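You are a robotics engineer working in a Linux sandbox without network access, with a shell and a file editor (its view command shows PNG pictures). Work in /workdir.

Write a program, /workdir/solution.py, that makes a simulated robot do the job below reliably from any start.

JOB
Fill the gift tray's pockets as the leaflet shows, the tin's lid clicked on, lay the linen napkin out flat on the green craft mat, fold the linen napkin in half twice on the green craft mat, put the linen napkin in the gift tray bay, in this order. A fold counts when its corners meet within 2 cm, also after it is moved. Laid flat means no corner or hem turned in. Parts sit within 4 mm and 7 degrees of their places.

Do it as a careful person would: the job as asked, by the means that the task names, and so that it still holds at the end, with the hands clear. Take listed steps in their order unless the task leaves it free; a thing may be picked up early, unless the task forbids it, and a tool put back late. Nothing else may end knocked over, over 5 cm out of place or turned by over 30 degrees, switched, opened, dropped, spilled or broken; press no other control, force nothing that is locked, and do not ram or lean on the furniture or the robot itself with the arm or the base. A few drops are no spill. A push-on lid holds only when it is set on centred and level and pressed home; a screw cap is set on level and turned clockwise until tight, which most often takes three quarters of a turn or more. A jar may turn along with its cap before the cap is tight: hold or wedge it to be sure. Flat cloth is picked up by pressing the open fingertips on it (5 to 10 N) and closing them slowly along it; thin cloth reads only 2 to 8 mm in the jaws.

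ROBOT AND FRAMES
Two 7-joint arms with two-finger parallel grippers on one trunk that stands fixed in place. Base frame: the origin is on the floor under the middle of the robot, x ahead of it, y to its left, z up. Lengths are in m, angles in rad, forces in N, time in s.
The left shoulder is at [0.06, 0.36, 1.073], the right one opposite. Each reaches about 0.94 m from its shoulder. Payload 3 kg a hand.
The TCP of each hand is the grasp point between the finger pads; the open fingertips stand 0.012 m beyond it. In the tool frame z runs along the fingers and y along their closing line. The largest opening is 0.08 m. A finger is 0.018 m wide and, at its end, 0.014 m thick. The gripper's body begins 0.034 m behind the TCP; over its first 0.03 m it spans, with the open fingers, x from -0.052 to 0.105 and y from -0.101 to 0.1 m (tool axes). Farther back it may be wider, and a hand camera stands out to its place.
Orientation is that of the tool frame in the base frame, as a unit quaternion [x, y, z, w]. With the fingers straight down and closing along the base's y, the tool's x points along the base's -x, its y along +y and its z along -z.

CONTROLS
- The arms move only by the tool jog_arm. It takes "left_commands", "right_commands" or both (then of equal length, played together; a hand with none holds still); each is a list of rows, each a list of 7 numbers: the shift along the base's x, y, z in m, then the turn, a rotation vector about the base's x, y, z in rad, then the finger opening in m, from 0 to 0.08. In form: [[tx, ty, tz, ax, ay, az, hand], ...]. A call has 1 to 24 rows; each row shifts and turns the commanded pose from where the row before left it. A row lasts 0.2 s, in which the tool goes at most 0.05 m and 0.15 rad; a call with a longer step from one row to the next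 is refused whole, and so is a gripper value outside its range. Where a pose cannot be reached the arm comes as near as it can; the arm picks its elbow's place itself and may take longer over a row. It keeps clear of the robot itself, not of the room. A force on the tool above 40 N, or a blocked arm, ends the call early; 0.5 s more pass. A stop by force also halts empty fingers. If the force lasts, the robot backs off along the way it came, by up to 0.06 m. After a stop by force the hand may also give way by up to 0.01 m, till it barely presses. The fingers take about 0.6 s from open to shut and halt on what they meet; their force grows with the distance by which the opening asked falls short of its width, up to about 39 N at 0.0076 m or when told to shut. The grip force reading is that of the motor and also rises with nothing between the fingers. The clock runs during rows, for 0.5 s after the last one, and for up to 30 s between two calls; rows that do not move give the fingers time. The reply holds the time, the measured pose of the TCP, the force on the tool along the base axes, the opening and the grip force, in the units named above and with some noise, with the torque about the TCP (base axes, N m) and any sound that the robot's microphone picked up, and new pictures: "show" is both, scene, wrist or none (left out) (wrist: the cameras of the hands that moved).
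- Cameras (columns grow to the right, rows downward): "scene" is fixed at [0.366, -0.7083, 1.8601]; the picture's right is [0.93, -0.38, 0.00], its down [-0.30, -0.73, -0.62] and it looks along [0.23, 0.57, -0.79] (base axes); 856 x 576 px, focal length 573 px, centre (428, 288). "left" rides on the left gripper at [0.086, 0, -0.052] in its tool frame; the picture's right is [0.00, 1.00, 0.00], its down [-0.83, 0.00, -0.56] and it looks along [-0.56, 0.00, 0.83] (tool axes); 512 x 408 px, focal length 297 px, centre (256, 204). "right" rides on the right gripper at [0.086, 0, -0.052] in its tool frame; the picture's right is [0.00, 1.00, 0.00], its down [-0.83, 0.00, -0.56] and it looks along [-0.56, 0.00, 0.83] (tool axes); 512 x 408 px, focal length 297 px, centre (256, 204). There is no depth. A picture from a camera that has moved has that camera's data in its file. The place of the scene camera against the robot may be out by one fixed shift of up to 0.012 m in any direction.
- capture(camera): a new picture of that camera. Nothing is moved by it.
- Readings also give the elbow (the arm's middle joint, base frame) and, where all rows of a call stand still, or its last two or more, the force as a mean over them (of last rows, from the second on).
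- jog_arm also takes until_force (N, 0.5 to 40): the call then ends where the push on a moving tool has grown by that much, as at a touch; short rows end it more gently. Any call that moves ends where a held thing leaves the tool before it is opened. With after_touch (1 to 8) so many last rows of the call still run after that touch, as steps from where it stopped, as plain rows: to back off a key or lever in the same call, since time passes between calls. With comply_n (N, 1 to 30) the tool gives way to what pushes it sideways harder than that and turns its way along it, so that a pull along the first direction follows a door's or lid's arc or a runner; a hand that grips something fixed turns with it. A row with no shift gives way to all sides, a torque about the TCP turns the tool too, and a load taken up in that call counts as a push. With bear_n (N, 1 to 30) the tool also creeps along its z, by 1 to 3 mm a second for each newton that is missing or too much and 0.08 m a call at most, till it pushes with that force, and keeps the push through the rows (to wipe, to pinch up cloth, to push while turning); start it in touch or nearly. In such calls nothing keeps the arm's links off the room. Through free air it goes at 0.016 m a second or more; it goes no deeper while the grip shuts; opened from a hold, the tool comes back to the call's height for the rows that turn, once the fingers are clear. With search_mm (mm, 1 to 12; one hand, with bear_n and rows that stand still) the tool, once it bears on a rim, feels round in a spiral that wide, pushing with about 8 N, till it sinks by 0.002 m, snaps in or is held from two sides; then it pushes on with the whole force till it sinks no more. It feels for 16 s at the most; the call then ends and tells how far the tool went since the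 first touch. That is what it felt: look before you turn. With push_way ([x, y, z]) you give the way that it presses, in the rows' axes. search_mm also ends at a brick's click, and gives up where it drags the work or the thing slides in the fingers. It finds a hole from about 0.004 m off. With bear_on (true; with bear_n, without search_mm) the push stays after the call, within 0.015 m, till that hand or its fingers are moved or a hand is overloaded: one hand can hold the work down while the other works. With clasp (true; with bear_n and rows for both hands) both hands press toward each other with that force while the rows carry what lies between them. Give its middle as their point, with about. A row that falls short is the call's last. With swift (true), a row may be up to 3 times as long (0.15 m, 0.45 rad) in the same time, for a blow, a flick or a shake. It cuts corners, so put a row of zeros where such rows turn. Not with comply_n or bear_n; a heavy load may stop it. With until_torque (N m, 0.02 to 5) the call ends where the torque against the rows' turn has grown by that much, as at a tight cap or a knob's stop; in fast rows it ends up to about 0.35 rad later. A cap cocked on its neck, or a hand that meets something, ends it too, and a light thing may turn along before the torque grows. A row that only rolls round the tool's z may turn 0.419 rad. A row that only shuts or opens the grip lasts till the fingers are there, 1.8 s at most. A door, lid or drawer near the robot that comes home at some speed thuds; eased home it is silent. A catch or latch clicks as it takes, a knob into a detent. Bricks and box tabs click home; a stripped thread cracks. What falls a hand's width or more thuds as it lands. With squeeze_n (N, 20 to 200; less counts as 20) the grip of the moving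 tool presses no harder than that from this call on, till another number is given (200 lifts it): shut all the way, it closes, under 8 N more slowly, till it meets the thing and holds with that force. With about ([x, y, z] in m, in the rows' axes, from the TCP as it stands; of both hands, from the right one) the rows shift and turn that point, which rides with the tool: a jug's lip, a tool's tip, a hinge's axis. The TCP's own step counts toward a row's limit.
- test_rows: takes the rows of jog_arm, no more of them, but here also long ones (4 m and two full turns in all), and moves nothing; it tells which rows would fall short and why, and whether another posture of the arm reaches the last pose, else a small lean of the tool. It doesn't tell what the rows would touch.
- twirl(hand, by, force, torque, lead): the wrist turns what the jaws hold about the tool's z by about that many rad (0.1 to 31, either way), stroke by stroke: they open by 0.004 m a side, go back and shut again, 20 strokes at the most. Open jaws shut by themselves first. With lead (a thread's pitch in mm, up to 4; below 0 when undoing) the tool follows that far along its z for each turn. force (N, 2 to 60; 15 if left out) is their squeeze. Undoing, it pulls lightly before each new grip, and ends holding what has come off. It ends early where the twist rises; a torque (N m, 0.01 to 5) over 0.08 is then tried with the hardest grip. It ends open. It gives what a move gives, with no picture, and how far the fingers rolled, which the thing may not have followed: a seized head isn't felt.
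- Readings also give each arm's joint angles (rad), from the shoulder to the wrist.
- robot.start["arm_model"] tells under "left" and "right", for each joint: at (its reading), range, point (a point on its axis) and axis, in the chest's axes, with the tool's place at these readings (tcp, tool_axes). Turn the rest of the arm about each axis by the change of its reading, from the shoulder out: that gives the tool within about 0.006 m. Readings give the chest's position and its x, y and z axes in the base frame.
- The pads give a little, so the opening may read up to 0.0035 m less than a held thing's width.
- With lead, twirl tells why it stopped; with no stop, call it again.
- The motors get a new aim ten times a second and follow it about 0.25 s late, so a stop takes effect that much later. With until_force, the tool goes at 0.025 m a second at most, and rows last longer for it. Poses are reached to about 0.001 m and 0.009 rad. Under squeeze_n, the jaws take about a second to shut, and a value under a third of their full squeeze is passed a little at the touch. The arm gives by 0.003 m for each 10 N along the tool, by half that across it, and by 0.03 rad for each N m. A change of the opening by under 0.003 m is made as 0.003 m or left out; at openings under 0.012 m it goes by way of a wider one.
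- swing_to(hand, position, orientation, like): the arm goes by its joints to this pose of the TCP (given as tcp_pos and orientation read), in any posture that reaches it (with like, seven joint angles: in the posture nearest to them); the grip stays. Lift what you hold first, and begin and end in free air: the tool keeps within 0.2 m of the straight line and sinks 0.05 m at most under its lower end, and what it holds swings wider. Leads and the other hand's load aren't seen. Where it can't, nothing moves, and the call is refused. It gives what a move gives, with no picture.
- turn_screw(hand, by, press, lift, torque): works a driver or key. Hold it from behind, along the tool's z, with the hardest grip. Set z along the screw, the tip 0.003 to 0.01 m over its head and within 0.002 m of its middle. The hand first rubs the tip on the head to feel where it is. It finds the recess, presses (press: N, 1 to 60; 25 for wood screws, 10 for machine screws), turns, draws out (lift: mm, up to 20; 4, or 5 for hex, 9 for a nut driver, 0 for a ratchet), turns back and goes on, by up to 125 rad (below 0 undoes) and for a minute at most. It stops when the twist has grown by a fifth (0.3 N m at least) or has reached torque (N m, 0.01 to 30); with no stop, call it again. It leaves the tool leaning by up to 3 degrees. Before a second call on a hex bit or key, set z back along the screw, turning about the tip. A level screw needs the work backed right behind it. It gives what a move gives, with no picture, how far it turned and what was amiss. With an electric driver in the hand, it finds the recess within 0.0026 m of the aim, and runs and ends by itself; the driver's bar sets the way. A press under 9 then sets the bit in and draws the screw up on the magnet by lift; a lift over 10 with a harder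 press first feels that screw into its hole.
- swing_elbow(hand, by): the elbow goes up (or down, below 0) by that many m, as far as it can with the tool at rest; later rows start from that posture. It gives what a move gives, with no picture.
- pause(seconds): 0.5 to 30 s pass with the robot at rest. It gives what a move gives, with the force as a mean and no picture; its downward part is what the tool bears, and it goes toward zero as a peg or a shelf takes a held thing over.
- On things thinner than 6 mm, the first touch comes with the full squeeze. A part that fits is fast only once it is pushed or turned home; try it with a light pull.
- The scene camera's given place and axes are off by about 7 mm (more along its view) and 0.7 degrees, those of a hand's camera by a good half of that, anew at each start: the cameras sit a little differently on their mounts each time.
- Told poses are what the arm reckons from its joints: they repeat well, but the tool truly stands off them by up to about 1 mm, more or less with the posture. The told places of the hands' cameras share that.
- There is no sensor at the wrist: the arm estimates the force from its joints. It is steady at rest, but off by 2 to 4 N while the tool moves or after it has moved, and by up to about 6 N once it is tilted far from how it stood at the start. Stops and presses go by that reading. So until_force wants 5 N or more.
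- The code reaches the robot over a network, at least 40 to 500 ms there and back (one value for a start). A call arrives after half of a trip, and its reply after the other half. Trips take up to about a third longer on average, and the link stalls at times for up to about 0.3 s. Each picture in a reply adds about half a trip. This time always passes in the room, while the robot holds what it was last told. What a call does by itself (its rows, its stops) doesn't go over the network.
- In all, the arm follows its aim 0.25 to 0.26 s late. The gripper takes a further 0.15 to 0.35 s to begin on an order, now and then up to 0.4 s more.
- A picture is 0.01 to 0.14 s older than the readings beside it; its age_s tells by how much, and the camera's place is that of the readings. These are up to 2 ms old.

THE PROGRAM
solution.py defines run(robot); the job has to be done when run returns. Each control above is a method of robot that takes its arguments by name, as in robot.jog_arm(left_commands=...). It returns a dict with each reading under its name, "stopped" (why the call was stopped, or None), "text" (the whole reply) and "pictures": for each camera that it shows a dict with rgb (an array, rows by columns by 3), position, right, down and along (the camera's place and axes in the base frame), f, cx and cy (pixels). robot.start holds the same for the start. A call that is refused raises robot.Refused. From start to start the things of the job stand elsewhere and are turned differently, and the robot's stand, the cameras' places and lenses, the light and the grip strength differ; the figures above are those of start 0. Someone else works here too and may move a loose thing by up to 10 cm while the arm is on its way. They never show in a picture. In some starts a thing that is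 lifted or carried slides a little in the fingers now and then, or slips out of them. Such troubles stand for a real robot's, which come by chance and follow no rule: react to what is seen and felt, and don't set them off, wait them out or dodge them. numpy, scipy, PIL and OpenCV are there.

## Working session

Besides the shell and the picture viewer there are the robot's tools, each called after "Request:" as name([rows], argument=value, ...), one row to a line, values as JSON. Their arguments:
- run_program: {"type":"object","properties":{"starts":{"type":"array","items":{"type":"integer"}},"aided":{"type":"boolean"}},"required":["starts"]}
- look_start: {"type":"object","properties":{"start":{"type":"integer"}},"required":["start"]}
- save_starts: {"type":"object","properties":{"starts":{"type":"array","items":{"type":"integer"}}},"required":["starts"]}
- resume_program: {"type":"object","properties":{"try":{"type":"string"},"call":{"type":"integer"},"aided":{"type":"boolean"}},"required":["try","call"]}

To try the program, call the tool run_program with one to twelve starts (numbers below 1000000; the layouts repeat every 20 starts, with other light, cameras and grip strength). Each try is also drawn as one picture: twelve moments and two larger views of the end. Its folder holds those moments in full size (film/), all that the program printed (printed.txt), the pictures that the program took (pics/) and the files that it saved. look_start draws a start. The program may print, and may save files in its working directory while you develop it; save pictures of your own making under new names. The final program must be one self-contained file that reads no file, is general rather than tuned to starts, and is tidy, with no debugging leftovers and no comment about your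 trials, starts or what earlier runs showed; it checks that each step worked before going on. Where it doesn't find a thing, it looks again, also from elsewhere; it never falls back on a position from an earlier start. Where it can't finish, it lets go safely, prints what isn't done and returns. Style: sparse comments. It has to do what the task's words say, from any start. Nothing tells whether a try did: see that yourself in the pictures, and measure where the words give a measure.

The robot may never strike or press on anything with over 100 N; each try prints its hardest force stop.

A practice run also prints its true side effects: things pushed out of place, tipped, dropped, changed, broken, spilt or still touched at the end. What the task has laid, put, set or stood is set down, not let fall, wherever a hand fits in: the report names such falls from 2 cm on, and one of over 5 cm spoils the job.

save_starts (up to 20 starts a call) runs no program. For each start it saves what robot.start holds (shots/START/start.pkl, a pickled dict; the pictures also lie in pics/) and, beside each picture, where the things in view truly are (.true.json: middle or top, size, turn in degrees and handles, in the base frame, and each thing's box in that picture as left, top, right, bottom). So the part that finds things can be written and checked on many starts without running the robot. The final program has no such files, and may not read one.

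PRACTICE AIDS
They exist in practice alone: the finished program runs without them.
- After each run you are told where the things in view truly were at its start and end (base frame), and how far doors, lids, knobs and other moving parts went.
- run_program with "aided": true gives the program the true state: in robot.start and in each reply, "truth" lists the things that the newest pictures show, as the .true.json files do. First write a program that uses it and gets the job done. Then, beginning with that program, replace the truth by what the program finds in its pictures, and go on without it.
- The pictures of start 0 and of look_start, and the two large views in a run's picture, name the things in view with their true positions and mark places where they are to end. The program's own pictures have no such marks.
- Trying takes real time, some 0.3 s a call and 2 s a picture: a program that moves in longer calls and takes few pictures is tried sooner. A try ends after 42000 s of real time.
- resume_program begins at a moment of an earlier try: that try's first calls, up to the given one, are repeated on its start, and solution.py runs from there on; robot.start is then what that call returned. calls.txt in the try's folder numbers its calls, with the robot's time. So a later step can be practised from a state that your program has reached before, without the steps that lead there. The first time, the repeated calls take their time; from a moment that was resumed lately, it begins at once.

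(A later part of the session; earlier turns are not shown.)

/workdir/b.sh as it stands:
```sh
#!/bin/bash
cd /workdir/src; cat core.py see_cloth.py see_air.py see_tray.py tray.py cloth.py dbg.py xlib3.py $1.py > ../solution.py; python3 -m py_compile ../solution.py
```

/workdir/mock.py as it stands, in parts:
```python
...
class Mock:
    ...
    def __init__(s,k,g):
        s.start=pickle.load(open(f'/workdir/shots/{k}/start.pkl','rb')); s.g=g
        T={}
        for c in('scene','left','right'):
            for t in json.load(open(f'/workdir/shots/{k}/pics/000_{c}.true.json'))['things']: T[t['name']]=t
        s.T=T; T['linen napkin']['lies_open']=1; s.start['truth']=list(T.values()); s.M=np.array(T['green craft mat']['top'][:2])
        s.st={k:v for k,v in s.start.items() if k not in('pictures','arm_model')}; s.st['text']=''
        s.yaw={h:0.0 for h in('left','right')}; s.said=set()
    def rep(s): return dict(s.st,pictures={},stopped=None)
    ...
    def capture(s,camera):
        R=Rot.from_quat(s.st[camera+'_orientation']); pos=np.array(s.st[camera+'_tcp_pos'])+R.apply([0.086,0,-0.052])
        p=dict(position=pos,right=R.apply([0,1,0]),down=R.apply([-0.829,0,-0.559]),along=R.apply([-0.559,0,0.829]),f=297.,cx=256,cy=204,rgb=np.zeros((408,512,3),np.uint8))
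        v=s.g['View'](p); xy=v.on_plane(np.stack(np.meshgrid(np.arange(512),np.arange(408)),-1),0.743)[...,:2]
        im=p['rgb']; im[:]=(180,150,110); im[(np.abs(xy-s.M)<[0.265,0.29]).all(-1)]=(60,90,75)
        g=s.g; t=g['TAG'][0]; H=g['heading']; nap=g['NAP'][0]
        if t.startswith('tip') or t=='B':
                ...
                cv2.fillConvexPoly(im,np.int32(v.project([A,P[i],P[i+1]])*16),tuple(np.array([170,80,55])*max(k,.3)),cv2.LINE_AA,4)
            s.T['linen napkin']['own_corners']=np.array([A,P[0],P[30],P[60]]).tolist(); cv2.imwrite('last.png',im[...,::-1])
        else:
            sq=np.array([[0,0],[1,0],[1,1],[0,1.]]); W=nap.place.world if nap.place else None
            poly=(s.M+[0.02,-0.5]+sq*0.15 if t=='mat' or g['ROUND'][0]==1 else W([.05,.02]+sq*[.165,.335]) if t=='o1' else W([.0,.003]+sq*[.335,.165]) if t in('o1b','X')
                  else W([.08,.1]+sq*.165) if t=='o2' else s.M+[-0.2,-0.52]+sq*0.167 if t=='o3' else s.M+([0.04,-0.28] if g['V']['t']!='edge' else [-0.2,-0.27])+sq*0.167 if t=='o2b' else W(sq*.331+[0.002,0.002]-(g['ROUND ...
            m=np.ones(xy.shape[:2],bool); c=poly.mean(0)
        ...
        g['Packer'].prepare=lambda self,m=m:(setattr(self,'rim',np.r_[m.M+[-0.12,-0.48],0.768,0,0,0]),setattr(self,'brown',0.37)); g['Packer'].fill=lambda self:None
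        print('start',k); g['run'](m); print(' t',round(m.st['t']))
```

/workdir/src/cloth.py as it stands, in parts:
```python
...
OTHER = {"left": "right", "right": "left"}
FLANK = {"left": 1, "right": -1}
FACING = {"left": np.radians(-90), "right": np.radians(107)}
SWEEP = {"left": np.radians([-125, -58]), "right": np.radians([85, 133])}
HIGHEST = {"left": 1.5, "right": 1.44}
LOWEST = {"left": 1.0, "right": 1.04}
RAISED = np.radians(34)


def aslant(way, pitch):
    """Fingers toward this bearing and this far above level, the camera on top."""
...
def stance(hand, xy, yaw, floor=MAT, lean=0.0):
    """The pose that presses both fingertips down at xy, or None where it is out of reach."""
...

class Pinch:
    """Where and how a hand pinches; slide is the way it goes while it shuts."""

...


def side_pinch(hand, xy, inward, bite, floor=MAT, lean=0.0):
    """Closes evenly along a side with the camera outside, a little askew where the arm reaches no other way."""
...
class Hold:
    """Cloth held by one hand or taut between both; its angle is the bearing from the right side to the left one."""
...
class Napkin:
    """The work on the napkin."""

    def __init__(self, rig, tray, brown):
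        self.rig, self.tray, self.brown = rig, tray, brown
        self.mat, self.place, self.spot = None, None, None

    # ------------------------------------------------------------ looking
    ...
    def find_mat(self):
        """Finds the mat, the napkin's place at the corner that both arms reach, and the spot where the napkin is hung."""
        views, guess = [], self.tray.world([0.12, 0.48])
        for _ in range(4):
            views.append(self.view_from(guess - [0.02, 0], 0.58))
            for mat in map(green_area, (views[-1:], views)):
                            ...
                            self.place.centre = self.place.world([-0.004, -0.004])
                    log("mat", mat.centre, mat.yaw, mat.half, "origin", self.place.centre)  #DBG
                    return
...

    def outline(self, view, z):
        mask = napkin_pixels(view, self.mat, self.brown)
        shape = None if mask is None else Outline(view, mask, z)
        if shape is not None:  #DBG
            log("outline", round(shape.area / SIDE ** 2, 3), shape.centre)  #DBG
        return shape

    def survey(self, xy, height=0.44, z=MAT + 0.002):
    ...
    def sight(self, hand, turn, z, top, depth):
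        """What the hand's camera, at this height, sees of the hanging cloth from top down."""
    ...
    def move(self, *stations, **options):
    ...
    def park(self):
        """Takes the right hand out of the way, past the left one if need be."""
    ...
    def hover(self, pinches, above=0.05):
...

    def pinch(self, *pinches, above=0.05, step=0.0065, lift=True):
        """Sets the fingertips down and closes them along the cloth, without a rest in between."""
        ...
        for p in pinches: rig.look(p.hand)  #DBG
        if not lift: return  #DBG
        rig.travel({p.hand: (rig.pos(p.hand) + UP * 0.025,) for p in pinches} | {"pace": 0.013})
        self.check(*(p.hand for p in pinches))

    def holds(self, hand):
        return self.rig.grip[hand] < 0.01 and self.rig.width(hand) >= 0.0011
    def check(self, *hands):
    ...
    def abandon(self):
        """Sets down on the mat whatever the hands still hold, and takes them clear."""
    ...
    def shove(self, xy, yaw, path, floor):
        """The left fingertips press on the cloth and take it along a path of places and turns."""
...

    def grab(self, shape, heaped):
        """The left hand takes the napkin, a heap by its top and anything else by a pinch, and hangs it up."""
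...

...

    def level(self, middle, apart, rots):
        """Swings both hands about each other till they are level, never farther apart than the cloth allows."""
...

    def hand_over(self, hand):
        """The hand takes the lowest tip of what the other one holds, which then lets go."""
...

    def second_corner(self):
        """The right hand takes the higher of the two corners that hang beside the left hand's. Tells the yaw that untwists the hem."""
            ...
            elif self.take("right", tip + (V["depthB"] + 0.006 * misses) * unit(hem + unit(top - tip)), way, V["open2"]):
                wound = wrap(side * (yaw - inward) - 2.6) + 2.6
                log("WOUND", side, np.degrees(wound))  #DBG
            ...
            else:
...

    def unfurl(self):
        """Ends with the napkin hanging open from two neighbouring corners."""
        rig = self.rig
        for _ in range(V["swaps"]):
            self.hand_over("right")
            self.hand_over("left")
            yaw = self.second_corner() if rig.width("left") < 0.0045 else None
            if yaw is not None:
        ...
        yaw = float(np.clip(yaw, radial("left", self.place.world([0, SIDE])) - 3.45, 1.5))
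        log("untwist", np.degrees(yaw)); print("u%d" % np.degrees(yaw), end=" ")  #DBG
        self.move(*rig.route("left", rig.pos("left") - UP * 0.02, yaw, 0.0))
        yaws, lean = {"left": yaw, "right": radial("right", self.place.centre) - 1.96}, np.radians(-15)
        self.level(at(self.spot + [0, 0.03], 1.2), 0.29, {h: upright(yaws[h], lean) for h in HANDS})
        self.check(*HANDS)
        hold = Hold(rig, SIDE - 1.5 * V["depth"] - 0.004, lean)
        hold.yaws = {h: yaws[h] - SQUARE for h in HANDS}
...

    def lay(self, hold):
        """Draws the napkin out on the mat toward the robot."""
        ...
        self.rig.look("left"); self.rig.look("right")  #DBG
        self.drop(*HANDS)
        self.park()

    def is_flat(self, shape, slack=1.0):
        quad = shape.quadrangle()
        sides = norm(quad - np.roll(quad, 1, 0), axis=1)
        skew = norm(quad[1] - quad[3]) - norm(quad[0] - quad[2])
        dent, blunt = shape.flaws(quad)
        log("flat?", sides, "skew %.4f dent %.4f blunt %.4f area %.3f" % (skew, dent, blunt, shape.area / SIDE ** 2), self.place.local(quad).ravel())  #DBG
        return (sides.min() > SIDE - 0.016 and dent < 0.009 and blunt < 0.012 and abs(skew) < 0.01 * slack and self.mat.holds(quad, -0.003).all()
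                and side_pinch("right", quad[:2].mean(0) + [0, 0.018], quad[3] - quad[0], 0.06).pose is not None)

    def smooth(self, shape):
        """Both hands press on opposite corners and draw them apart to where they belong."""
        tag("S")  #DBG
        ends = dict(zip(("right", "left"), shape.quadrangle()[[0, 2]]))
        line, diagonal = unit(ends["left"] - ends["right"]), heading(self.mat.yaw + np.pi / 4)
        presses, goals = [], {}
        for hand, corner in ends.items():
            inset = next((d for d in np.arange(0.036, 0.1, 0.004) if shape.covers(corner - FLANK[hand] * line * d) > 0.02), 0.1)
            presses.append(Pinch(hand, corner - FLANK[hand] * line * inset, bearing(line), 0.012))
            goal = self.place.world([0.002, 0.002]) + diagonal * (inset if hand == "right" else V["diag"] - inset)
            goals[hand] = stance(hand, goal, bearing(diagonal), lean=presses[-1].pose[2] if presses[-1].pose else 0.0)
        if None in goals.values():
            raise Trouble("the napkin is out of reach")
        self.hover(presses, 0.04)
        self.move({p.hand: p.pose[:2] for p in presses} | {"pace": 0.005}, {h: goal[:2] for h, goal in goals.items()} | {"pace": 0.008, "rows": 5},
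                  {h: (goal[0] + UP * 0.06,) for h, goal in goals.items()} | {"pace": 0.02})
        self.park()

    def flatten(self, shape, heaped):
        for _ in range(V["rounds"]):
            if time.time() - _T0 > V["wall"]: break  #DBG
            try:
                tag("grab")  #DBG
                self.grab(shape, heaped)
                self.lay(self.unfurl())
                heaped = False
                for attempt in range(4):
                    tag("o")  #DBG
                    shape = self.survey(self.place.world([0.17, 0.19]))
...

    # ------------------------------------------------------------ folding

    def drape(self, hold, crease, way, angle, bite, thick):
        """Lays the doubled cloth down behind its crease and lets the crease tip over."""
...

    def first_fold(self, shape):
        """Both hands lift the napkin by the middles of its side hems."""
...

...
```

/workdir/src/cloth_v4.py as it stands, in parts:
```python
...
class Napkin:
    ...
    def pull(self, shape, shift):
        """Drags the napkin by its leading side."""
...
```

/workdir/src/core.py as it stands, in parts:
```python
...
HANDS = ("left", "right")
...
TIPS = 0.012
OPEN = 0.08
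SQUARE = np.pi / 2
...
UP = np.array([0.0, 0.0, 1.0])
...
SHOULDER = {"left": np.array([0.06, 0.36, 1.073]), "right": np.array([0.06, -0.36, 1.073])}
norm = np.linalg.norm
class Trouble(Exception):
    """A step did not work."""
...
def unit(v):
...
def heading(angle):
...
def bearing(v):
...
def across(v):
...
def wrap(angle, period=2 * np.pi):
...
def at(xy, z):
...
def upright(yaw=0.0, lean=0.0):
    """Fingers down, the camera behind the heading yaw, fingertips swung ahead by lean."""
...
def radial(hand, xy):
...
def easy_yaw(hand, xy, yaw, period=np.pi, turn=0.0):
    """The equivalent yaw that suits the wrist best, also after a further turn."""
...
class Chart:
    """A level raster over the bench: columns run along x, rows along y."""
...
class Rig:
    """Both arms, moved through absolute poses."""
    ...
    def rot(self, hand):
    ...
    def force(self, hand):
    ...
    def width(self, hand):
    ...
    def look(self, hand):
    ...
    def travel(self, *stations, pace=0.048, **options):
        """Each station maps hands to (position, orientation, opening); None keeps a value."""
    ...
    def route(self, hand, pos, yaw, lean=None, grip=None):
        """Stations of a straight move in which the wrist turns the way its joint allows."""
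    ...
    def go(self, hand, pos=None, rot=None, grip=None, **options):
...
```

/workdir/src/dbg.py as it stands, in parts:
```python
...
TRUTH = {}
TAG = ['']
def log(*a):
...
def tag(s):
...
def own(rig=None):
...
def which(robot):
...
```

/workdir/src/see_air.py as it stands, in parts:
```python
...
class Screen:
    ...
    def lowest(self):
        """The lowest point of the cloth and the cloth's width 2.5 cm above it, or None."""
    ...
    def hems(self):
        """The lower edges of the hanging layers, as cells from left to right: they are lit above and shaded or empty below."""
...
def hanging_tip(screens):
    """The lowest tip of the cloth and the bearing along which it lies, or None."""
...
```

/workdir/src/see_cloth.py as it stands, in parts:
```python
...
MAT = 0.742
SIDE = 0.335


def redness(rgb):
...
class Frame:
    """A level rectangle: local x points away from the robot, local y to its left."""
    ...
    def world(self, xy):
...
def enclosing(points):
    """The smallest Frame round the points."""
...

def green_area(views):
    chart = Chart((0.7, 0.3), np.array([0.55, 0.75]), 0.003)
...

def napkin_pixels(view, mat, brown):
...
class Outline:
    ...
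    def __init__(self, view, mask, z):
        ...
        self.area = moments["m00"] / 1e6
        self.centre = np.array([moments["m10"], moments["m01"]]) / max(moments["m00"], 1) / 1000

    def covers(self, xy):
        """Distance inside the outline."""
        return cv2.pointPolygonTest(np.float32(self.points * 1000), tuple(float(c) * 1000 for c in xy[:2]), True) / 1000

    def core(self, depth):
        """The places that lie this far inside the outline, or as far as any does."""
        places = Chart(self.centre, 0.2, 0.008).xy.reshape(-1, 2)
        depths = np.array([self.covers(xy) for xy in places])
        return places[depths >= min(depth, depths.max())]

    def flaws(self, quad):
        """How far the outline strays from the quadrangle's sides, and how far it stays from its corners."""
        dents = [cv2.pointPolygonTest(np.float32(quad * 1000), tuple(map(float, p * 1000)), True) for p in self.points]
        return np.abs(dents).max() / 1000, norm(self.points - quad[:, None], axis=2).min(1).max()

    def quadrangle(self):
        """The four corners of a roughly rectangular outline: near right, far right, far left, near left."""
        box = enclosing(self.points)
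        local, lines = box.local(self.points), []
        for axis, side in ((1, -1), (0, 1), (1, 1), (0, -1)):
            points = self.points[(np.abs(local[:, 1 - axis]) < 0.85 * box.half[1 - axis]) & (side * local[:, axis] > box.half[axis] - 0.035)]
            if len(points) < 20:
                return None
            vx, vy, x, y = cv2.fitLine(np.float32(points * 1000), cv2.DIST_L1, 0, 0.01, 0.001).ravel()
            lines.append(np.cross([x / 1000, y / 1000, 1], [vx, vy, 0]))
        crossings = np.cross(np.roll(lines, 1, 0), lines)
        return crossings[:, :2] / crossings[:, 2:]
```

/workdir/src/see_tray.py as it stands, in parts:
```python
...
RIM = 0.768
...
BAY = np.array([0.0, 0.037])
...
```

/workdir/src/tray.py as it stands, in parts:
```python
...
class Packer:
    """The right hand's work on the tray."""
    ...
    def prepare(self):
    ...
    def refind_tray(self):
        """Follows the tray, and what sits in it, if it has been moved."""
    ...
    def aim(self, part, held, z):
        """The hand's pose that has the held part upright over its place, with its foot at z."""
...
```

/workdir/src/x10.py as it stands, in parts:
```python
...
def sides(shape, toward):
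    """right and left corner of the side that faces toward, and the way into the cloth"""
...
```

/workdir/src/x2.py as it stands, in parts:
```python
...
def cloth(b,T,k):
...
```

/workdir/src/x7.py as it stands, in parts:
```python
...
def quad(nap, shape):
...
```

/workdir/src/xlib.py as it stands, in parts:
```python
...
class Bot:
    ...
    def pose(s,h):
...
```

```bash
cd /workdir && cp src/cloth.py src/cloth_v7.py && cp src/see_cloth.py src/see_cloth_v7.py && python3 - <<'E'
import re
s=open('src/see_cloth.py').read()
a=s.index('        self.centre = np.array([moments["m10"]')
s=s[:a]+'''        self.centre = np.array([moments["m10"], moments["m01"]]) / max(moments["m00"], 1) / 1000
        self.quad = quad = self.quadrangle()
        self.sides = norm(quad - np.roll(quad, 1, 0), axis=1)
        self.skew = norm(quad[1] - quad[3]) - norm(quad[0] - quad[2])
        self.turn = bearing(quad[1] + quad[2] - quad[0] - quad[3])
        self.dent = max(abs(depth_in(quad, p)) for p in self.points)
        self.blunt = norm(self.points - quad[:, None], axis=2).min(1)

    def core(self, depth):
        """The places that lie this far inside the outline, or as far as any does."""
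        places = Chart(self.centre, 0.2, 0.006).xy.reshape(-1, 2)
        depths = np.array([depth_in(self.points, xy) for xy in places])
        return places[depths >= min(depth, depths.max())]

    def quadrangle(self):
        """The corners of the four lines that fit the outline: near right, far right, far left, near left."""
        box = enclosing(self.points)
        local, lines = box.local(self.points), []
        for axis, side in ((1, -1), (0, 1), (1, 1), (0, -1)):
            points = self.points[(np.abs(local[:, 1 - axis]) < 0.85 * box.half[1 - axis]) & (side * local[:, axis] > box.half[axis] - 0.035)]
            if len(points) < 20:
                return box.world(box.half * CORNERS)
            vx, vy, x, y = cv2.fitLine(np.float32(points * 1000), cv2.DIST_L1, 0, 0.01, 0.001).ravel()
            lines.append(np.cross([x / 1000, y / 1000, 1], [vx, vy, 0]))
        crossings = np.cross(np.roll(lines, 1, 0), lines)
        return crossings[:, :2] / crossings[:, 2:]

    def is_oblong(self, length, width, dent, blunt):
        """Whether the sides along x and along y lie within these bounds, straight and with sharp corners."""
        low, high = np.array([width, length] * 2).T
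        return bool(np.all((low <= self.sides) & (self.sides <= high)) and self.dent <= dent and self.blunt.max() <= blunt)
'''
s=s.replace('''def green_area(''','''def depth_in(polygon, xy):
    return cv2.pointPolygonTest(np.float32(polygon * 1000), (float(xy[0]) * 1000, float(xy[1]) * 1000), True) / 1000


def green_area(''')
s=s.replace('SIDE = 0.335\n','SIDE = 0.335\nCORNERS = np.array([(-1, -1), (1, -1), (1, 1), (-1, 1)])\n')
open('src/see_cloth.py','w').write(s)

s=open('src/cloth.py').read()
def rep(a,b,n=1):
    global s
    assert s.count(a)>=1,a
    s=s.replace(a,b)
def between(a,b,new):
    global s
    i=s.index(a); j=s.index(b,i) if b else len(s)
    s=s[:i]+new+s[j:]
rep('''    def __init__(self, rig, tray, brown):
        self.rig, self.tray, self.brown = rig, tray, brown
        self.mat, self.place, self.spot = None, None, None
''','''    def __init__(self, rig, packer):
        self.rig, self.packer = rig, packer
        self.mat, self.place, self.spot = None, None, None
        self.stage, self.dog_ear = "heaped", None

    @property
    def tray(self):
        return self.packer.tray

    @property
    def bay(self):
        return Frame(self.tray.world(BAY), self.tray.yaw, (0.106, 0.108))
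''')
rep('napkin_pixels(view, self.mat, self.brown)','napkin_pixels(view, self.mat, self.packer.brown)')
between('                    for _ in range(4):\n                        if norm(self.place','                    log("mat"','')
rep('''log("outline", round(shape.area / SIDE ** 2, 3), shape.centre)''','''dbg_shape(self, shape)''')
rep('''        if not lift: return  #DBG
''','')
rep('above=0.05, step=0.0065, lift=True','above=0.05, step=0.0065')
rep('''        self.check(*(p.hand for p in pinches))

    def holds''','''        return all(self.holds(p.hand) for p in pinches)

    def holds''')
between('    def grab(','    def level(','''    def grab(self, shape, by_top):
        """The left hand takes the napkin and hangs it up: a heap by its top, a folded one by its top layer at the open corner."""
        rig, folded = self.rig, self.stage == "folded"
        core = shape.core(0.025 if folded else 0.04)
        wanted = shape.centre if by_top else shape.quad[2 if folded else 3 if self.dog_ear is None else self.dog_ear]
        beyond = np.abs(norm(core - SHOULDER["left"][:2], axis=1) - 0.59) - 0.23
        on_rim = self.tray.holds(core, -0.045) & ~self.bay.holds(core, 0.045)
        xy = core[np.argmin(norm(core - wanted, axis=1) + 10 * np.maximum(beyond, 0) + on_rim)]
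        floor = MAT + 0.003 * self.tray.holds(xy) + 0.001 * np.clip(SIDE ** 2 / shape.area - 1, 0, 4)
        yaw = self.tray.yaw - SQUARE if self.tray.holds(xy) else radial("left", xy)
        pinches = [Pinch("left", xy, yaw, bite, floor=floor - deeper) for bite, deeper in ((0.035, 0), (0.06, 0), (0.07, 0.002))[not folded:]]
        if by_top and pinches[0].pose:
            pos, _, lean = pinches[0].pose
            self.move(*rig.route("left", pos + UP * 0.1, yaw, lean, 0.04))
            for height in (0.04, 0.02):
                if not self.holds("left"):
                    self.move({"left": (None, None, 0.04)}, {"left": (pos + UP * height,), "pace": 0.015}, {"left": (None, None, 0.0)}, squeeze_n=200)
        for pinch in pinches:
            if not self.holds("left"):
                self.pinch(pinch, above=0.08)
        self.check("left")
        self.stage = "heaped"
        self.move(*rig.route("left", at(xy + 0.1 * (self.spot - xy), 1.0), yaw), pace=0.035)
        self.move(*rig.route("left", at(xy + 0.6 * (self.spot - xy), 1.25), 0.3), pace=0.035)
        self.move(*rig.route("left", at(self.spot, HIGHEST["left"]), SQUARE, np.radians(-60)), pace=0.035)

    def approach(self, hand, point, way, opening):
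        """Brings the raised fingers round a point of the hanging cloth. Tells the way back."""
        way = np.clip(FACING[hand] + wrap(way - FACING[hand], np.pi), *SWEEP[hand])
        back = -at(heading(way), 0.25)
        self.move({hand: (point + 0.08 * back, aslant(way, RAISED), opening)}, {hand: (point + 0.04 * back,), "pace": 0.025},
                  {hand: (point,), "pace": 0.014})
        self.rig.look(hand)  #DBG
        return 0.12 * back * [1, 1, 0]

    def take(self, hand, point, way, opening):
        """Closes the fingers on a point of the hanging cloth; backs off again if they stay empty."""
        back = self.approach(hand, point, way, opening)
        self.move({hand: (None, None, 0.0)}, squeeze_n=200)
        dbg_take(self.rig, hand, way)  #DBG
        if not self.holds(hand):
            self.move({hand: (None, None, opening)}, {hand: (point + back,)})
        return self.holds(hand)

    def comb(self, hand, tip, way):
        """Draws the nearly shut fingers down over the hanging tip, which turns a dog-ear out."""
        tag("comb"); print("comb", end=" ")  #DBG
        back = self.approach(hand, tip + UP * 0.038, way, OPEN)
        self.move({hand: (None, None, 0.004)})
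        self.rig.look(hand)  #DBG
        self.rig.travel({hand: (tip - UP * 0.04,)}, pace=0.005, until_force=12)
        self.rig.look(hand)  #DBG
        self.move({hand: (None, None, OPEN)}, {hand: (tip - UP * 0.04 + back,)})

''')
between('    def hand_over(','    def second_corner(','''    def lowest_tip(self, hand):
        """The lowest tip of what the other hand holds, and the bearing along which it lies."""
        top, screens = HIGHEST[OTHER[hand]], []
        for drop in (0.36, 0.22):
            screens = [self.sight(hand, 0, top - drop, top - 0.04, 0.48)]
            if low := screens[0].lowest():
                screens += [self.sight(hand, aside, min(low[0][2], 1.32), low[0][2] + 0.14, 0.2) for aside in (-0.42, 0.42)]
                break
        found = hanging_tip(screens)
        dbg_tip(self.rig, OTHER[hand], found)  #DBG
        if found is None or norm(found[0][:2] - self.spot) > 0.16 or not 0.11 < top - found[0][2] < 0.485:
            raise Trouble("no tip of the napkin hangs free")
        return found

    def hand_over(self, hand, comb=False):
        """The hand takes the lowest tip of what the other one holds, which then lets go."""
        rig, holder = self.rig, OTHER[hand]
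        tag("tip " + hand)  #DBG
        if rig.rot(hand).apply(UP)[2] < -0.85:
            self.move(*rig.route(hand, at(self.spot + [0, FLANK[hand] * 0.36], 1.12), FACING[hand] + FLANK[hand] * (np.pi - 0.2), -0.35, OPEN))
        for attempt in range(4):
            turn = attempt % 2 * (0.4 if hand == "right" else 0.28)
            self.move({holder: (at(self.spot, HIGHEST[holder]), aslant(FACING[holder] - turn, np.radians(-30)))}, pace=0.025)
            self.check(holder)
            if comb and not attempt:
                self.comb(hand, *self.lowest_tip(hand))
            tip, way = self.lowest_tip(hand)
            if self.take(hand, tip + UP * (V["depth"] + 0.005 * (hand == "right") + 0.009 * attempt), way, V["open"]):
                break
        self.check(hand)
        self.level(at(self.spot, 1.33), np.clip(norm(rig.pos("left") - rig.pos("right")), 0.12, 0.22), {h: aslant(FACING[h], np.radians(-50)) for h in HANDS})
        self.check(hand)
        self.move({holder: (None, None, 0.05)}, {holder: (at(self.spot + [0, FLANK[holder] * 0.24], 1.3),)})

''')
rep('wound = wrap(side * (yaw - inward) - 2.6) + 2.6','wound = wrap(side * (yaw - inward) - SQUARE) + SQUARE')
rep('''        for _ in range(V["swaps"]):
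            self.hand_over("right")
            self.hand_over("left")
''','''        for swap in range(V["swaps"]):
            self.hand_over("right")
            self.hand_over("left", comb=self.dog_ear is not None and not swap)
''')
rep('''log("untwist", np.degrees(yaw)); print("u%d" % np.degrees(yaw), end=" ")''','''log("untwist", np.degrees(yaw))''')
rep('self.level(at(self.spot + [0, 0.03], 1.2), 0.29,','self.level(at(self.spot + [0, 0.03], 1.2), 0.272,')
rep('Hold(rig, SIDE - 1.5 * V["depth"] - 0.004, lean)','Hold(rig, self.taut_width(), lean)')
rep('''    def unfurl(self):''','''    def taut_width(self):
        """Draws the hands apart till the hem pulls at them. Tells how far apart they hold it without a pull."""
        rig, pulls = self.rig, []
        while len(pulls) < 7 and (not pulls or pulls[-1] < min(pulls) + 3):
            self.move({h: (rig.aim[h][0] + [0, FLANK[h] * 0.003, 0],) for h in HANDS}, {"rows": 2})
            pulls.append((rig.force("right") - rig.force("left"))[1] / 2)
        log("PULLS", np.array(pulls), norm(rig.aim["left"][0] - rig.aim["right"][0]))  #DBG
        return norm(rig.aim["left"][0] - rig.aim["right"][0]) - V["ease"]

    def unfurl(self):''')
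between('        self.drop(*HANDS)\n        self.park()\n\n    def is_flat','    # ------------------------------------------------------------ folding','''        self.drop(*HANDS)
        self.stage = "spread"
        self.park()

    def smooth(self, shape, place, corner, stretched):
        """Both hands press beside the near right corner and another one, and draw them apart to where they belong."""
        tag("S%d" % corner)  #DBG
        presses, goals = [], {}
        for hand, k in (("right", 0), ("left", corner)):
            inward, least = unit(shape.quad[k - 2] - shape.quad[k]), max(0.036 if corner == 2 else 0.028, 2 * min(shape.blunt[k], 0.025) + 0.02)
            inset = next((d for d in np.arange(least, 0.1, 0.004) if depth_in(shape.points, shape.quad[k] + inward * d) > 0.017), 0.1)
            presses.append(Pinch(hand, shape.quad[k] + inward * inset, place.yaw + np.pi / 4, 0.012))
            goal = place.world((CORNERS[k] + 1) / 2 * (SIDE + stretched) - CORNERS[k] * inset / 2 ** 0.5)
            goals[hand] = stance(hand, goal, presses[-1].yaw, lean=presses[-1].pose[2] if presses[-1].pose else 0.0)
        if None in goals.values():
            raise Trouble("the napkin is out of reach")
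        self.hover(presses, 0.04)
        self.move({p.hand: p.pose[:2] for p in presses} | {"pace": 0.005}, {h: goal[:2] for h, goal in goals.items()} | {"pace": 0.008, "rows": 5},
                  {h: (goal[0] + UP * 0.06,) for h, goal in goals.items()} | {"pace": 0.02})
        self.park()

    def even_out(self, place):
        """Smooths the napkin till it lies flat and square, its near right corner at the place."""
        stretched, corner = 0.0, None
        for attempt in range(5):
            tag("o")  #DBG
            shape, slack = self.survey(place.world([0.17, 0.19])), 0.0005 * attempt
            spread = shape.area / SIDE ** 2
            self.dog_ear = int(np.argmax(shape.blunt)) if spread > 0.93 and shape.blunt.max() > 0.0105 else None
            astray = np.abs(place.local(shape.quad) - (CORNERS + 1) / 2 * SIDE)
            if (shape.is_oblong((0.323, 0.341), (0.323, 0.341), 0.0058 + slack, 0.0058 + slack) and abs(shape.skew) < 0.007 + 3 * slack
                    and astray[:2].mean() < 0.006 + slack and self.mat.holds(shape.quad, min(self.mat.local(place.centre) + self.mat.half) - 0.012).all()):
                return shape
            if spread < (0.75, 0.88, 0.93, 0.95, 2)[attempt] or (attempt > 1 and self.dog_ear is not None):
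                break
            if corner == 2:
                stretched += np.clip(0.35 * shape.skew, -0.003, 0.003)
            corner = 3 if corner == 2 and abs(shape.skew) < 0.012 and (shape.dent > 0.0058 or shape.blunt[[0, 3]].max() > 0.0058) else 2
            self.smooth(shape, place, corner, stretched if corner == 2 else V["hem"])
        raise Trouble("the napkin does not lie flat")

    def flatten(self, shape, by_top):
        """Lays the napkin flat on the mat, then brings its right hem within the right hand's reach."""
        tag("grab")  #DBG
        self.grab(shape, by_top)
        self.lay(self.unfurl())
        shape = self.even_out(self.place)
        away = self.place.world([SIDE / 2, 0.016]) - SHOULDER["right"][:2]
        if norm(away) > 0.808:
            shape = self.even_out(Frame(self.place.centre - away + 0.808 * unit(away), self.place.yaw, (0, 0)))
        return shape

''')
between('    def first_fold(',None,'''    def expect(self, shape, length, width, dent, blunt):
        dbg_gaps(shape.is_oblong(length, width, dent, blunt))  #DBG
        if not shape.is_oblong(length, width, dent, blunt):
            raise Trouble("the napkin's corners do not meet")
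        return shape

    def first_fold(self, shape):
        """Both hands lift the napkin by the middles of its side hems."""
        tag("F1")  #DBG
        ends = {"right": shape.quad[:2].mean(0), "left": shape.quad[2:].mean(0)}
        line, way = unit(ends["left"] - ends["right"]), -heading(self.mat.yaw)
        self.pinch(*(side_pinch(h, ends[h] - FLANK[h] * line * V["in1"] - 0.002 * way, -FLANK[h] * line, V["b1"]) for h in HANDS[::-1]), above=0.04)
        self.check(*HANDS)
        self.stage = "folded"
        crease = self.place.world([max(0.04, 0.42 - self.place.centre[0]), 0.18])
        self.drape(Hold(self.rig), crease, way, self.mat.yaw + SQUARE, V["b1"], 0.003)
        self.park()
        tag("o1")  #DBG
        return self.expect(self.survey(crease - way * 0.085, 0.38, MAT + 0.003), (0.161, 0.173), (0.326, 0.344), 0.007, 0.0085)

    def turn_strip(self, shape):
        """Turns the strip on the mat till it points at the robot, its crease to the right."""
        tag("R")  #DBG
        angle = bearing(shape.quad[2:].mean(0) - shape.quad[:2].mean(0)) - SQUARE
        turn, end = wrap(self.mat.yaw + SQUARE - angle), np.array([0.17, 0.135])
        while end[1] > 0.088 and norm(self.place.world(end - [0, 0.068]) - SHOULDER["right"][:2]) > 0.77:
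            end[1] -= 0.005
        self.shove(shape.quad.mean(0), angle, [(self.place.world([0.185, 0.19]), 0.3 * turn), (self.place.world([0.185, 0.17]), 0.7 * turn),
                                               (self.place.world(end), turn)], MAT)
        tag("o1b")  #DBG
        return self.expect(self.survey(self.place.world(end), 0.38, MAT + 0.003), (0.324, 0.346), (0.16, 0.175), 0.009, 0.01)

    def second_fold(self, shape):
        """Both hands, leaning apart, lift the strip by the middles of its long sides."""
        tag("F2")  #DBG
        bite, way, line, middle = V["b2"], -heading(self.mat.yaw), across(heading(shape.turn)), shape.quad.mean(0)
        half = line @ (shape.quad[2:].mean(0) - middle) - V["in2"]
        lean = float(np.arcsin(max(0.264 - 2 * half, 0) / 0.38))
        self.pinch(*(side_pinch(h, middle + FLANK[h] * half * line, -FLANK[h] * line, bite, MAT + 0.0037 - V["press"], lean) for h in HANDS[::-1]),
                   above=0.04, step=V["step"])
        self.check(*HANDS)
        crease = self.place.world([max(0.06, 0.42 - self.place.centre[0]), max(self.place.local(shape.centre)[1], 0.1)])
        self.drape(Hold(self.rig, lean=lean), crease, way, self.mat.yaw + SQUARE, bite, 0.006)
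        self.park()
        tag("o2")  #DBG
        shape = self.survey(crease - way * 0.085, 0.28, MAT + 0.005)
        closeups(self, shape)  #DBG
        return self.expect(shape, (0.162, 0.173), (0.162, 0.173), 0.007, 0.009)

    # ------------------------------------------------------------ stowing

    def line_up(self, shape, goal):
        """Slides the packet along the mat and sets it square to the tray."""
        tag("U")  #DBG
        middle, turn = shape.quad.mean(0), wrap(self.tray.yaw - shape.turn)
        self.shove(middle + 0.025 * heading(shape.turn), shape.turn,
                   [(middle + t * (goal - middle) + 0.025 * heading(self.tray.yaw), t * turn) for t in (0.4, 0.7, 1)], MAT + 0.002)
        tag("o2b")  #DBG
        return self.expect(self.survey(goal, 0.28, MAT + 0.005), (0.16, 0.175), (0.16, 0.175), 0.009, 0.011)

    def stow(self, shape):
        """Takes the packet by its closed corner and draws it over the rim into the bay."""
        tag("refind")  #DBG
        self.move(*self.rig.route("left", at(self.place.world([0.15, 0.35]), 1.05), 0.0))
        self.packer.refind_tray()
        self.park()
        rig, way, goal, inner = self.rig, -unit(self.tray.axes.sum(0)), self.bay.world([0.012, 0]), V["inner"]
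        shape = self.line_up(shape, goal - way * 0.335)
        tag("T")  #DBG
        bite = inner + 0.012
        pinch = Pinch("left", shape.quad[0] + way * (bite / 2 - inner), bearing(way) + SQUARE, bite, -way * (bite - 0.008) / 2, MAT + 0.002)
        self.pinch(pinch, above=0.06)
        self.check("left")
        start, end = rig.pos("left")[:2], goal + way * (norm(shape.quad[0] - shape.quad.mean(0)) - inner + 0.01)
        self.move({"left": (at(start + way * 0.02, V["lift"]), upright(pinch.yaw))}, {"left": (at(end - way * 0.04, V["lift"]),)},
                  {"left": (at(end, RIM + TIPS + 0.004),)}, pace=0.015)
        rig.look("left")  #DBG
        rig.travel({"left": (None, None, 0.04), "rows": 4})
        rig.travel({"left": (at(end + way * 0.015, 0.8),), "pace": 0.01}, {"left": (at(end + way * 0.015, 0.88),)})

    def centre_in_bay(self):
        """Slides the packet off the rim where it rests on it."""
        for attempt in range(4):
            tag("o3")  #DBG
            shape = self.survey(self.bay.centre, 0.3, MAT + 0.008)
            off, turn = self.bay.local(shape.quad.mean(0)), wrap(self.bay.yaw - shape.turn)
            log("BAY", off, np.degrees(turn), self.bay.half - np.abs(self.bay.local(shape.points)).max(0))  #DBG
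            if self.bay.holds(shape.points, 0.003).all():
                closeups(self, shape, True)  #DBG
                return self.expect(shape, (0.158, 0.178), (0.158, 0.178), 0.011, 0.013)
            if attempt == 3 or norm(off) > 0.08:
                raise Trouble("the napkin does not lie in the bay")
            tag("C"); print("C", end=" ")  #DBG
            press = np.clip(off, -0.03, 0.03)
            self.shove(self.bay.world(press), self.bay.yaw - SQUARE - turn / 2, [(self.bay.world(np.clip(press - off, -0.03, 0.03)), turn)], MAT + 0.005)

    def work(self):
        """Does the job from the opening out to the stowing, and over again where a step fails."""
        self.park()
        self.find_mat()
        guess, problem = self.tray.world([0.21, 0.065]), None
        for attempt in range(ROUNDS):
            if time.time() - _T0 > V["wall"]: raise Trouble("wall")  #DBG
            tag("o0"); print("|", end=" ")  #DBG
            shape, guess = self.survey(guess), self.place.world([0.17, 0.19])
            try:
                shape = self.flatten(shape, self.stage == "heaped" and attempt % 2 == 0)
                self.stow(self.second_fold(self.turn_strip(self.first_fold(shape))))
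                self.centre_in_bay()
                if dbg_again(self): continue  #DBG
                return
            except Trouble as trouble:
                dbg_trouble(trouble)  #DBG
                problem = trouble
                self.abandon()
        raise problem
''')
rep('RAISED = np.radians(34)\n','RAISED = np.radians(34)\nROUNDS = 14\n')
open('src/cloth.py','w').write(s)
E
cat > src/xlib4.py <<'E'
import os
V = dict(depth=0.016, depthB=0.017, open=0.075, open2=0.03, swaps=3, b1=0.06, b2=0.08, in1=0.016, in2=0.016, inner=0.035, lift=0.795, wall=4600, again=3600,
         fill=False, press=0.005, step=0.0065, ease=0.008, hem=0.002)
ORDER = [3, 13, 0, 10, 8, 5, 1, 9, 14, 4, 11, 6]
def aided(f):
    return lambda *a: f(*a) if 'linen napkin' in TRUTH else None
def mm(x):
    return np.round(np.asarray(x) * 1000).astype(int).tolist()
def dbg_shape(nap, s):
    t = TRUTH.get('linen napkin'); extra = ''
    if t:
        c = own(); d = c[:, :2] - c[:, :2].mean(0); o = c[[int(np.argmax(d @ k)) for k in CORNERS]]
        extra = ('open', t['lies_open'], 'true', mm(norm(o - np.roll(o, 1, 0), axis=1)), mm(norm(o[1] - o[3]) - norm(o[0] - o[2])), 'z', mm(o[:, 2] - MAT), 'top', mm(t['top_z'] - MAT))
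        if TAG[0] == 'o': print('=%d' % (100 * t['lies_open']), end=' ')
    log('SHAPE', TAG[0], mm(s.sides), 'skew', mm(s.skew), 'dent %.1f' % (s.dent * 1000), 'blunt', mm(s.blunt), 'area %.3f' % (s.area / SIDE ** 2), 'at', mm(nap.place.local(s.quad[0])), *extra)
def dbg_gaps(ok):
    if 'linen napkin' not in TRUTH: return print(TAG[0], '+' if ok else '-', end=' ')
    c = own(); n = 2 if TAG[0].startswith('o1') else 6; d = sorted(1000 * norm(c[i] - c[j]) for i in range(4) for j in range(i))[n - 1]
    log('GAPS', TAG[0], int(d), ok, mm(c - c.mean(0)), mm(TRUTH['linen napkin']['top_z'] - MAT))
    if not (ok and TAG[0].endswith('b')): print('%s:%d%s' % (TAG[0], d, '+' if ok else '-'), end=' ')
@aided
def dbg_tip(rig, holder, found):
    c = own(); log('TIP', holder, 'hang', mm(np.sort(rig.pos(holder)[2] - c[:, 2])), found and mm(found[0] - c[np.argmin(c[:, 2])]), found and np.degrees(found[1]))
    if TAG[0] == 'tip right': print('.', end='')
def dbg_take(rig, hand, way):
    log('TAKE', hand, np.degrees(way).round(), rig.width(hand), 'linen napkin' in TRUTH and mm(norm(own() - rig.pos(hand), axis=1).min()))
@aided
def dbg_corner(rig, yaw, found):
    c = own(); c = c[np.argsort(-c[:, 2])]; p = rig.pos('left')
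    log('CORNER yaw', np.degrees(yaw).round(), 'B', mm(c[1] - p), 'D', mm(c[2] - p), found and ('err', mm(found[0] - c[1]), round(np.degrees(bearing(found[1]))), int(found[2])))
def dbg_trouble(e):
    log('TROUBLE', TAG[0], e)
    if 'meet' not in str(e) and 'flat' not in str(e): print('!' + TAG[0], str(e)[-16:] if 'early' not in str(e) else str(e)[20:60], end='; ')
def dbg_again(nap):
    print('DONE@%d' % (time.time() - _T0), end=' '); log('DONE')
    return time.time() - _T0 < V['again']
def guarded(f):
    def run(robot):
        try: f(robot)
        except Trouble as e: log('TROUBLE', e); print('END', TAG[0], str(e)[:80])
        except Exception: log(traceback.format_exc()); print(traceback.format_exc()[-400:])
    return run
def begin(robot):
    rig = Rig(robot); packer = Packer(rig); tag('prep'); packer.prepare()
    if V['fill']: packer.fill(); print('filled', end=' ')
    tag('mat'); return Napkin(rig, packer)
def closeups(nap, shape, bay=False):
    rig = nap.rig; t = TAG[0]; tag('V'); q = shape.quad
    try:
        for way, z, lean in ((-0.75 * np.pi, 0.06 + 0.01 * bay, 0.3),):
            yaw = easy_yaw('left', q[2], way, 2 * np.pi); p = at(q[2] + heading(way) * 0.03, MAT + z)
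            nap.move(*rig.route('left', p + UP * 0.06, yaw, lean, OPEN), {'left': (p,)}); rig.look('left'); nap.move({'left': (p + UP * 0.08,)})
    except Trouble as e: log('no closeup', e)
    tag(t)
E
cat > src/x25.py <<'E'
@guarded
def run(robot):
    k = which(robot); i = ORDER.index(k); V.update(fill=i % 4 == 1, b1=[0.06, 0.08][i % 2]); log(V)
    begin(robot).work()
E
sed -i 's/xlib3.py/xlib4.py/' b.sh; ./b.sh x25
python3 - <<'E'
s=open('/workdir/mock.py').read()
s=s.replace("""poly=(s.M+[0.02,-0.5]+sq*0.15 if t=='mat' or g['ROUND'][0]==1 else""","""poly=(s.M+[0.02,-0.5]+sq*0.15 if t in('mat','o0','refind') else""")
s=s.replace("""s.M+[-0.2,-0.52]+sq*0.167 if t=='o3' else s.M+([0.04,-0.28] if g['V']['t']!='edge' else [-0.2,-0.27])+sq*0.167 if t=='o2b' else W(sq*.331+[0.002,0.002]-(g['ROUND'][0]==2)*sq[:,::-1]*[0.02,0]))""",
"""s.M+[-0.2-0.03*(not s.C),-0.52]+sq*0.167 if t=='o3' else s.M+[0.04,-0.28]+sq*0.167 if t=='o2b' else s.pl.world(sq*.331+[0.002,0.002]-(g['ROUND'][0]==1)*sq[:,::-1]*[0.02,0]) if s.pl else W(sq*.331+[0.002,0.002]-sq[:,::-1]*[0.02,0]))""")
s=s.replace("s.said=set()","s.said=set(); s.C=False; s.pl=None")
s=s.replace("""        print('start',k);""","""        g['Packer'].refind_tray=lambda self:None; g['V']['again']=0; sm=g['Napkin'].smooth; sh=g['Napkin'].shove
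        g['Napkin'].smooth=lambda self,a,p,c,d,m=m,sm=sm:(sm(self,a,p,c,d),sm(self,a,p,3,d),setattr(m,'pl',p))
        g['Napkin'].shove=lambda self,*a,m=m,sh=sh,g=g:(sh(self,*a),setattr(m,'C',g['TAG'][0]=='C'))
        print('start',k);""")
s=s.replace("s.T['linen napkin']['own_corners']=np.array([A","s.T['linen napkin']['top_z']=0.75; s.T['linen napkin']['own_corners']=np.array([A")
open('/workdir/mock.py','w').write(s)
E
python3 mock.py 3 13 0 1 5 8 10 6
```

```text
start 3
| .=100 =100 =100 =100 o1:139+ !F2  is out of reach; | .=100 =100 =100 =100 o1:139+ !F2  is out of reach; | .=100 =100 =100 =100 o1:139+ !F2  is out of reach; | .=100 =100 =100 =100 o1:139+ !F2  is out of reach; | .=100 =100 =100 =100 o1:139+ !F2  is out of reach; | .=100 =100 =100 =100 o1:139+ !F2  is out of reach; | .=100 =100 =100 =100 o1:139+ !F2  is out of reach; | .=100 =100 =100 =100 o1:139+ !F2  is out of reach; | .=100 =100 =100 =100 o1:139+ !F2  is out of reach; | .=100 =100 =100 =100 o1:139+ !F2  is out of reach; | .=100 =100 =100 =100 o1:139+ !F2  is out of reach; | .=100 =100 =100 =100 o1:139+ !F2  is out of reach; | .=100 =100 =100 =100 o1:139+ !F2  is out of reach; | .=100 =100 =100 =100 o1:139+ !F2  is out of reach; END F2 the napkin is out of reach
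 t 2855
start 13
filled | .=100 =100 o1:139+ o2:442+ C o3:442+ DONE@2  t 245
start 0
| .=100 =100 o1:139+ o2:442+ C o3:442+ DONE@1  t 244
start 1
| .=100 =100 o1:139+ o2:442+ C o3:442+ DONE@1  t 244
start 5
filled | .=100 =100 o1:139+ o2:442+ C o3:442+ DONE@1  t 243
start 8
| .=100 =100 o1:139+ o2:442+ C o3:442+ DONE@1  t 241
start 10
| .=100 =100 o1:139+ o2:442+ C o3:442+ DONE@1  t 244
start 6
| .=100 =100 o1:139+ o2:442+ C o3:442+ DONE@1  t 241
```

```bash
cd /workdir && python3 - <<'E'
s=open('src/cloth.py').read()
def between(a,b,new):
    global s
    i=s.index(a); j=s.index(b,i) if b else len(s)
    s=s[:i]+new+s[j:]
between('        turn, end = wrap(self.mat.yaw + SQUARE - angle)','    def second_fold','''        turn, end = wrap(self.mat.yaw + SQUARE - angle), np.array([0.17, 0.135])
        while end[1] > 0.088 and norm(self.place.world(end - [0, 0.068]) - SHOULDER["right"][:2]) > 0.77:
            end[1] -= 0.005
        end = self.place.world(end) + into_reach(self.place.world(end - [0, 0.068]))
        self.shove(shape.quad.mean(0), angle, [(self.place.world([0.185, 0.19]), 0.3 * turn), (self.place.world([0.185, 0.17]), 0.7 * turn), (end, turn)], MAT)
        tag("o1b")  #DBG
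        return self.expect(self.survey(end, 0.38, MAT + 0.003), (0.324, 0.346), (0.16, 0.175), 0.009, 0.01)

''')
between('        away = self.place.world([SIDE / 2, 0.016])','    # ------------------------------------------------------------ folding','''        shift = into_reach(self.place.world([SIDE / 2, 0.016]))
        return self.even_out(Frame(self.place.centre + shift, self.place.yaw, (0, 0))) if shift.any() else shape

''')
s=s.replace('''class Pinch:''','''def into_reach(xy):
    """The least shift that lets the right hand pinch at this place."""
    away = xy - SHOULDER["right"][:2]
    return -unit(away) * max(norm(away) - 0.808, 0)


class Pinch:''')
open('src/cloth.py','w').write(s)
s=open('mock.py').read()
s=s.replace("W([.0,.003]+sq*[.335,.165]) if","W([.0,.003]+sq*[.335,.165])+g['into_reach'](W([.167,.019])) if")
open('mock.py','w').write(s)
E
./b.sh x25; python3 mock.py 3 13 | cut -c1-300
```

```text
start 3
| .=100 =100 =100 =100 o1:139+ o2:442+ C o3:442+ DONE@2  t 274
start 13
filled | .=100 =100 o1:139+ o2:442+ C o3:442+ DONE@1  t 245
```

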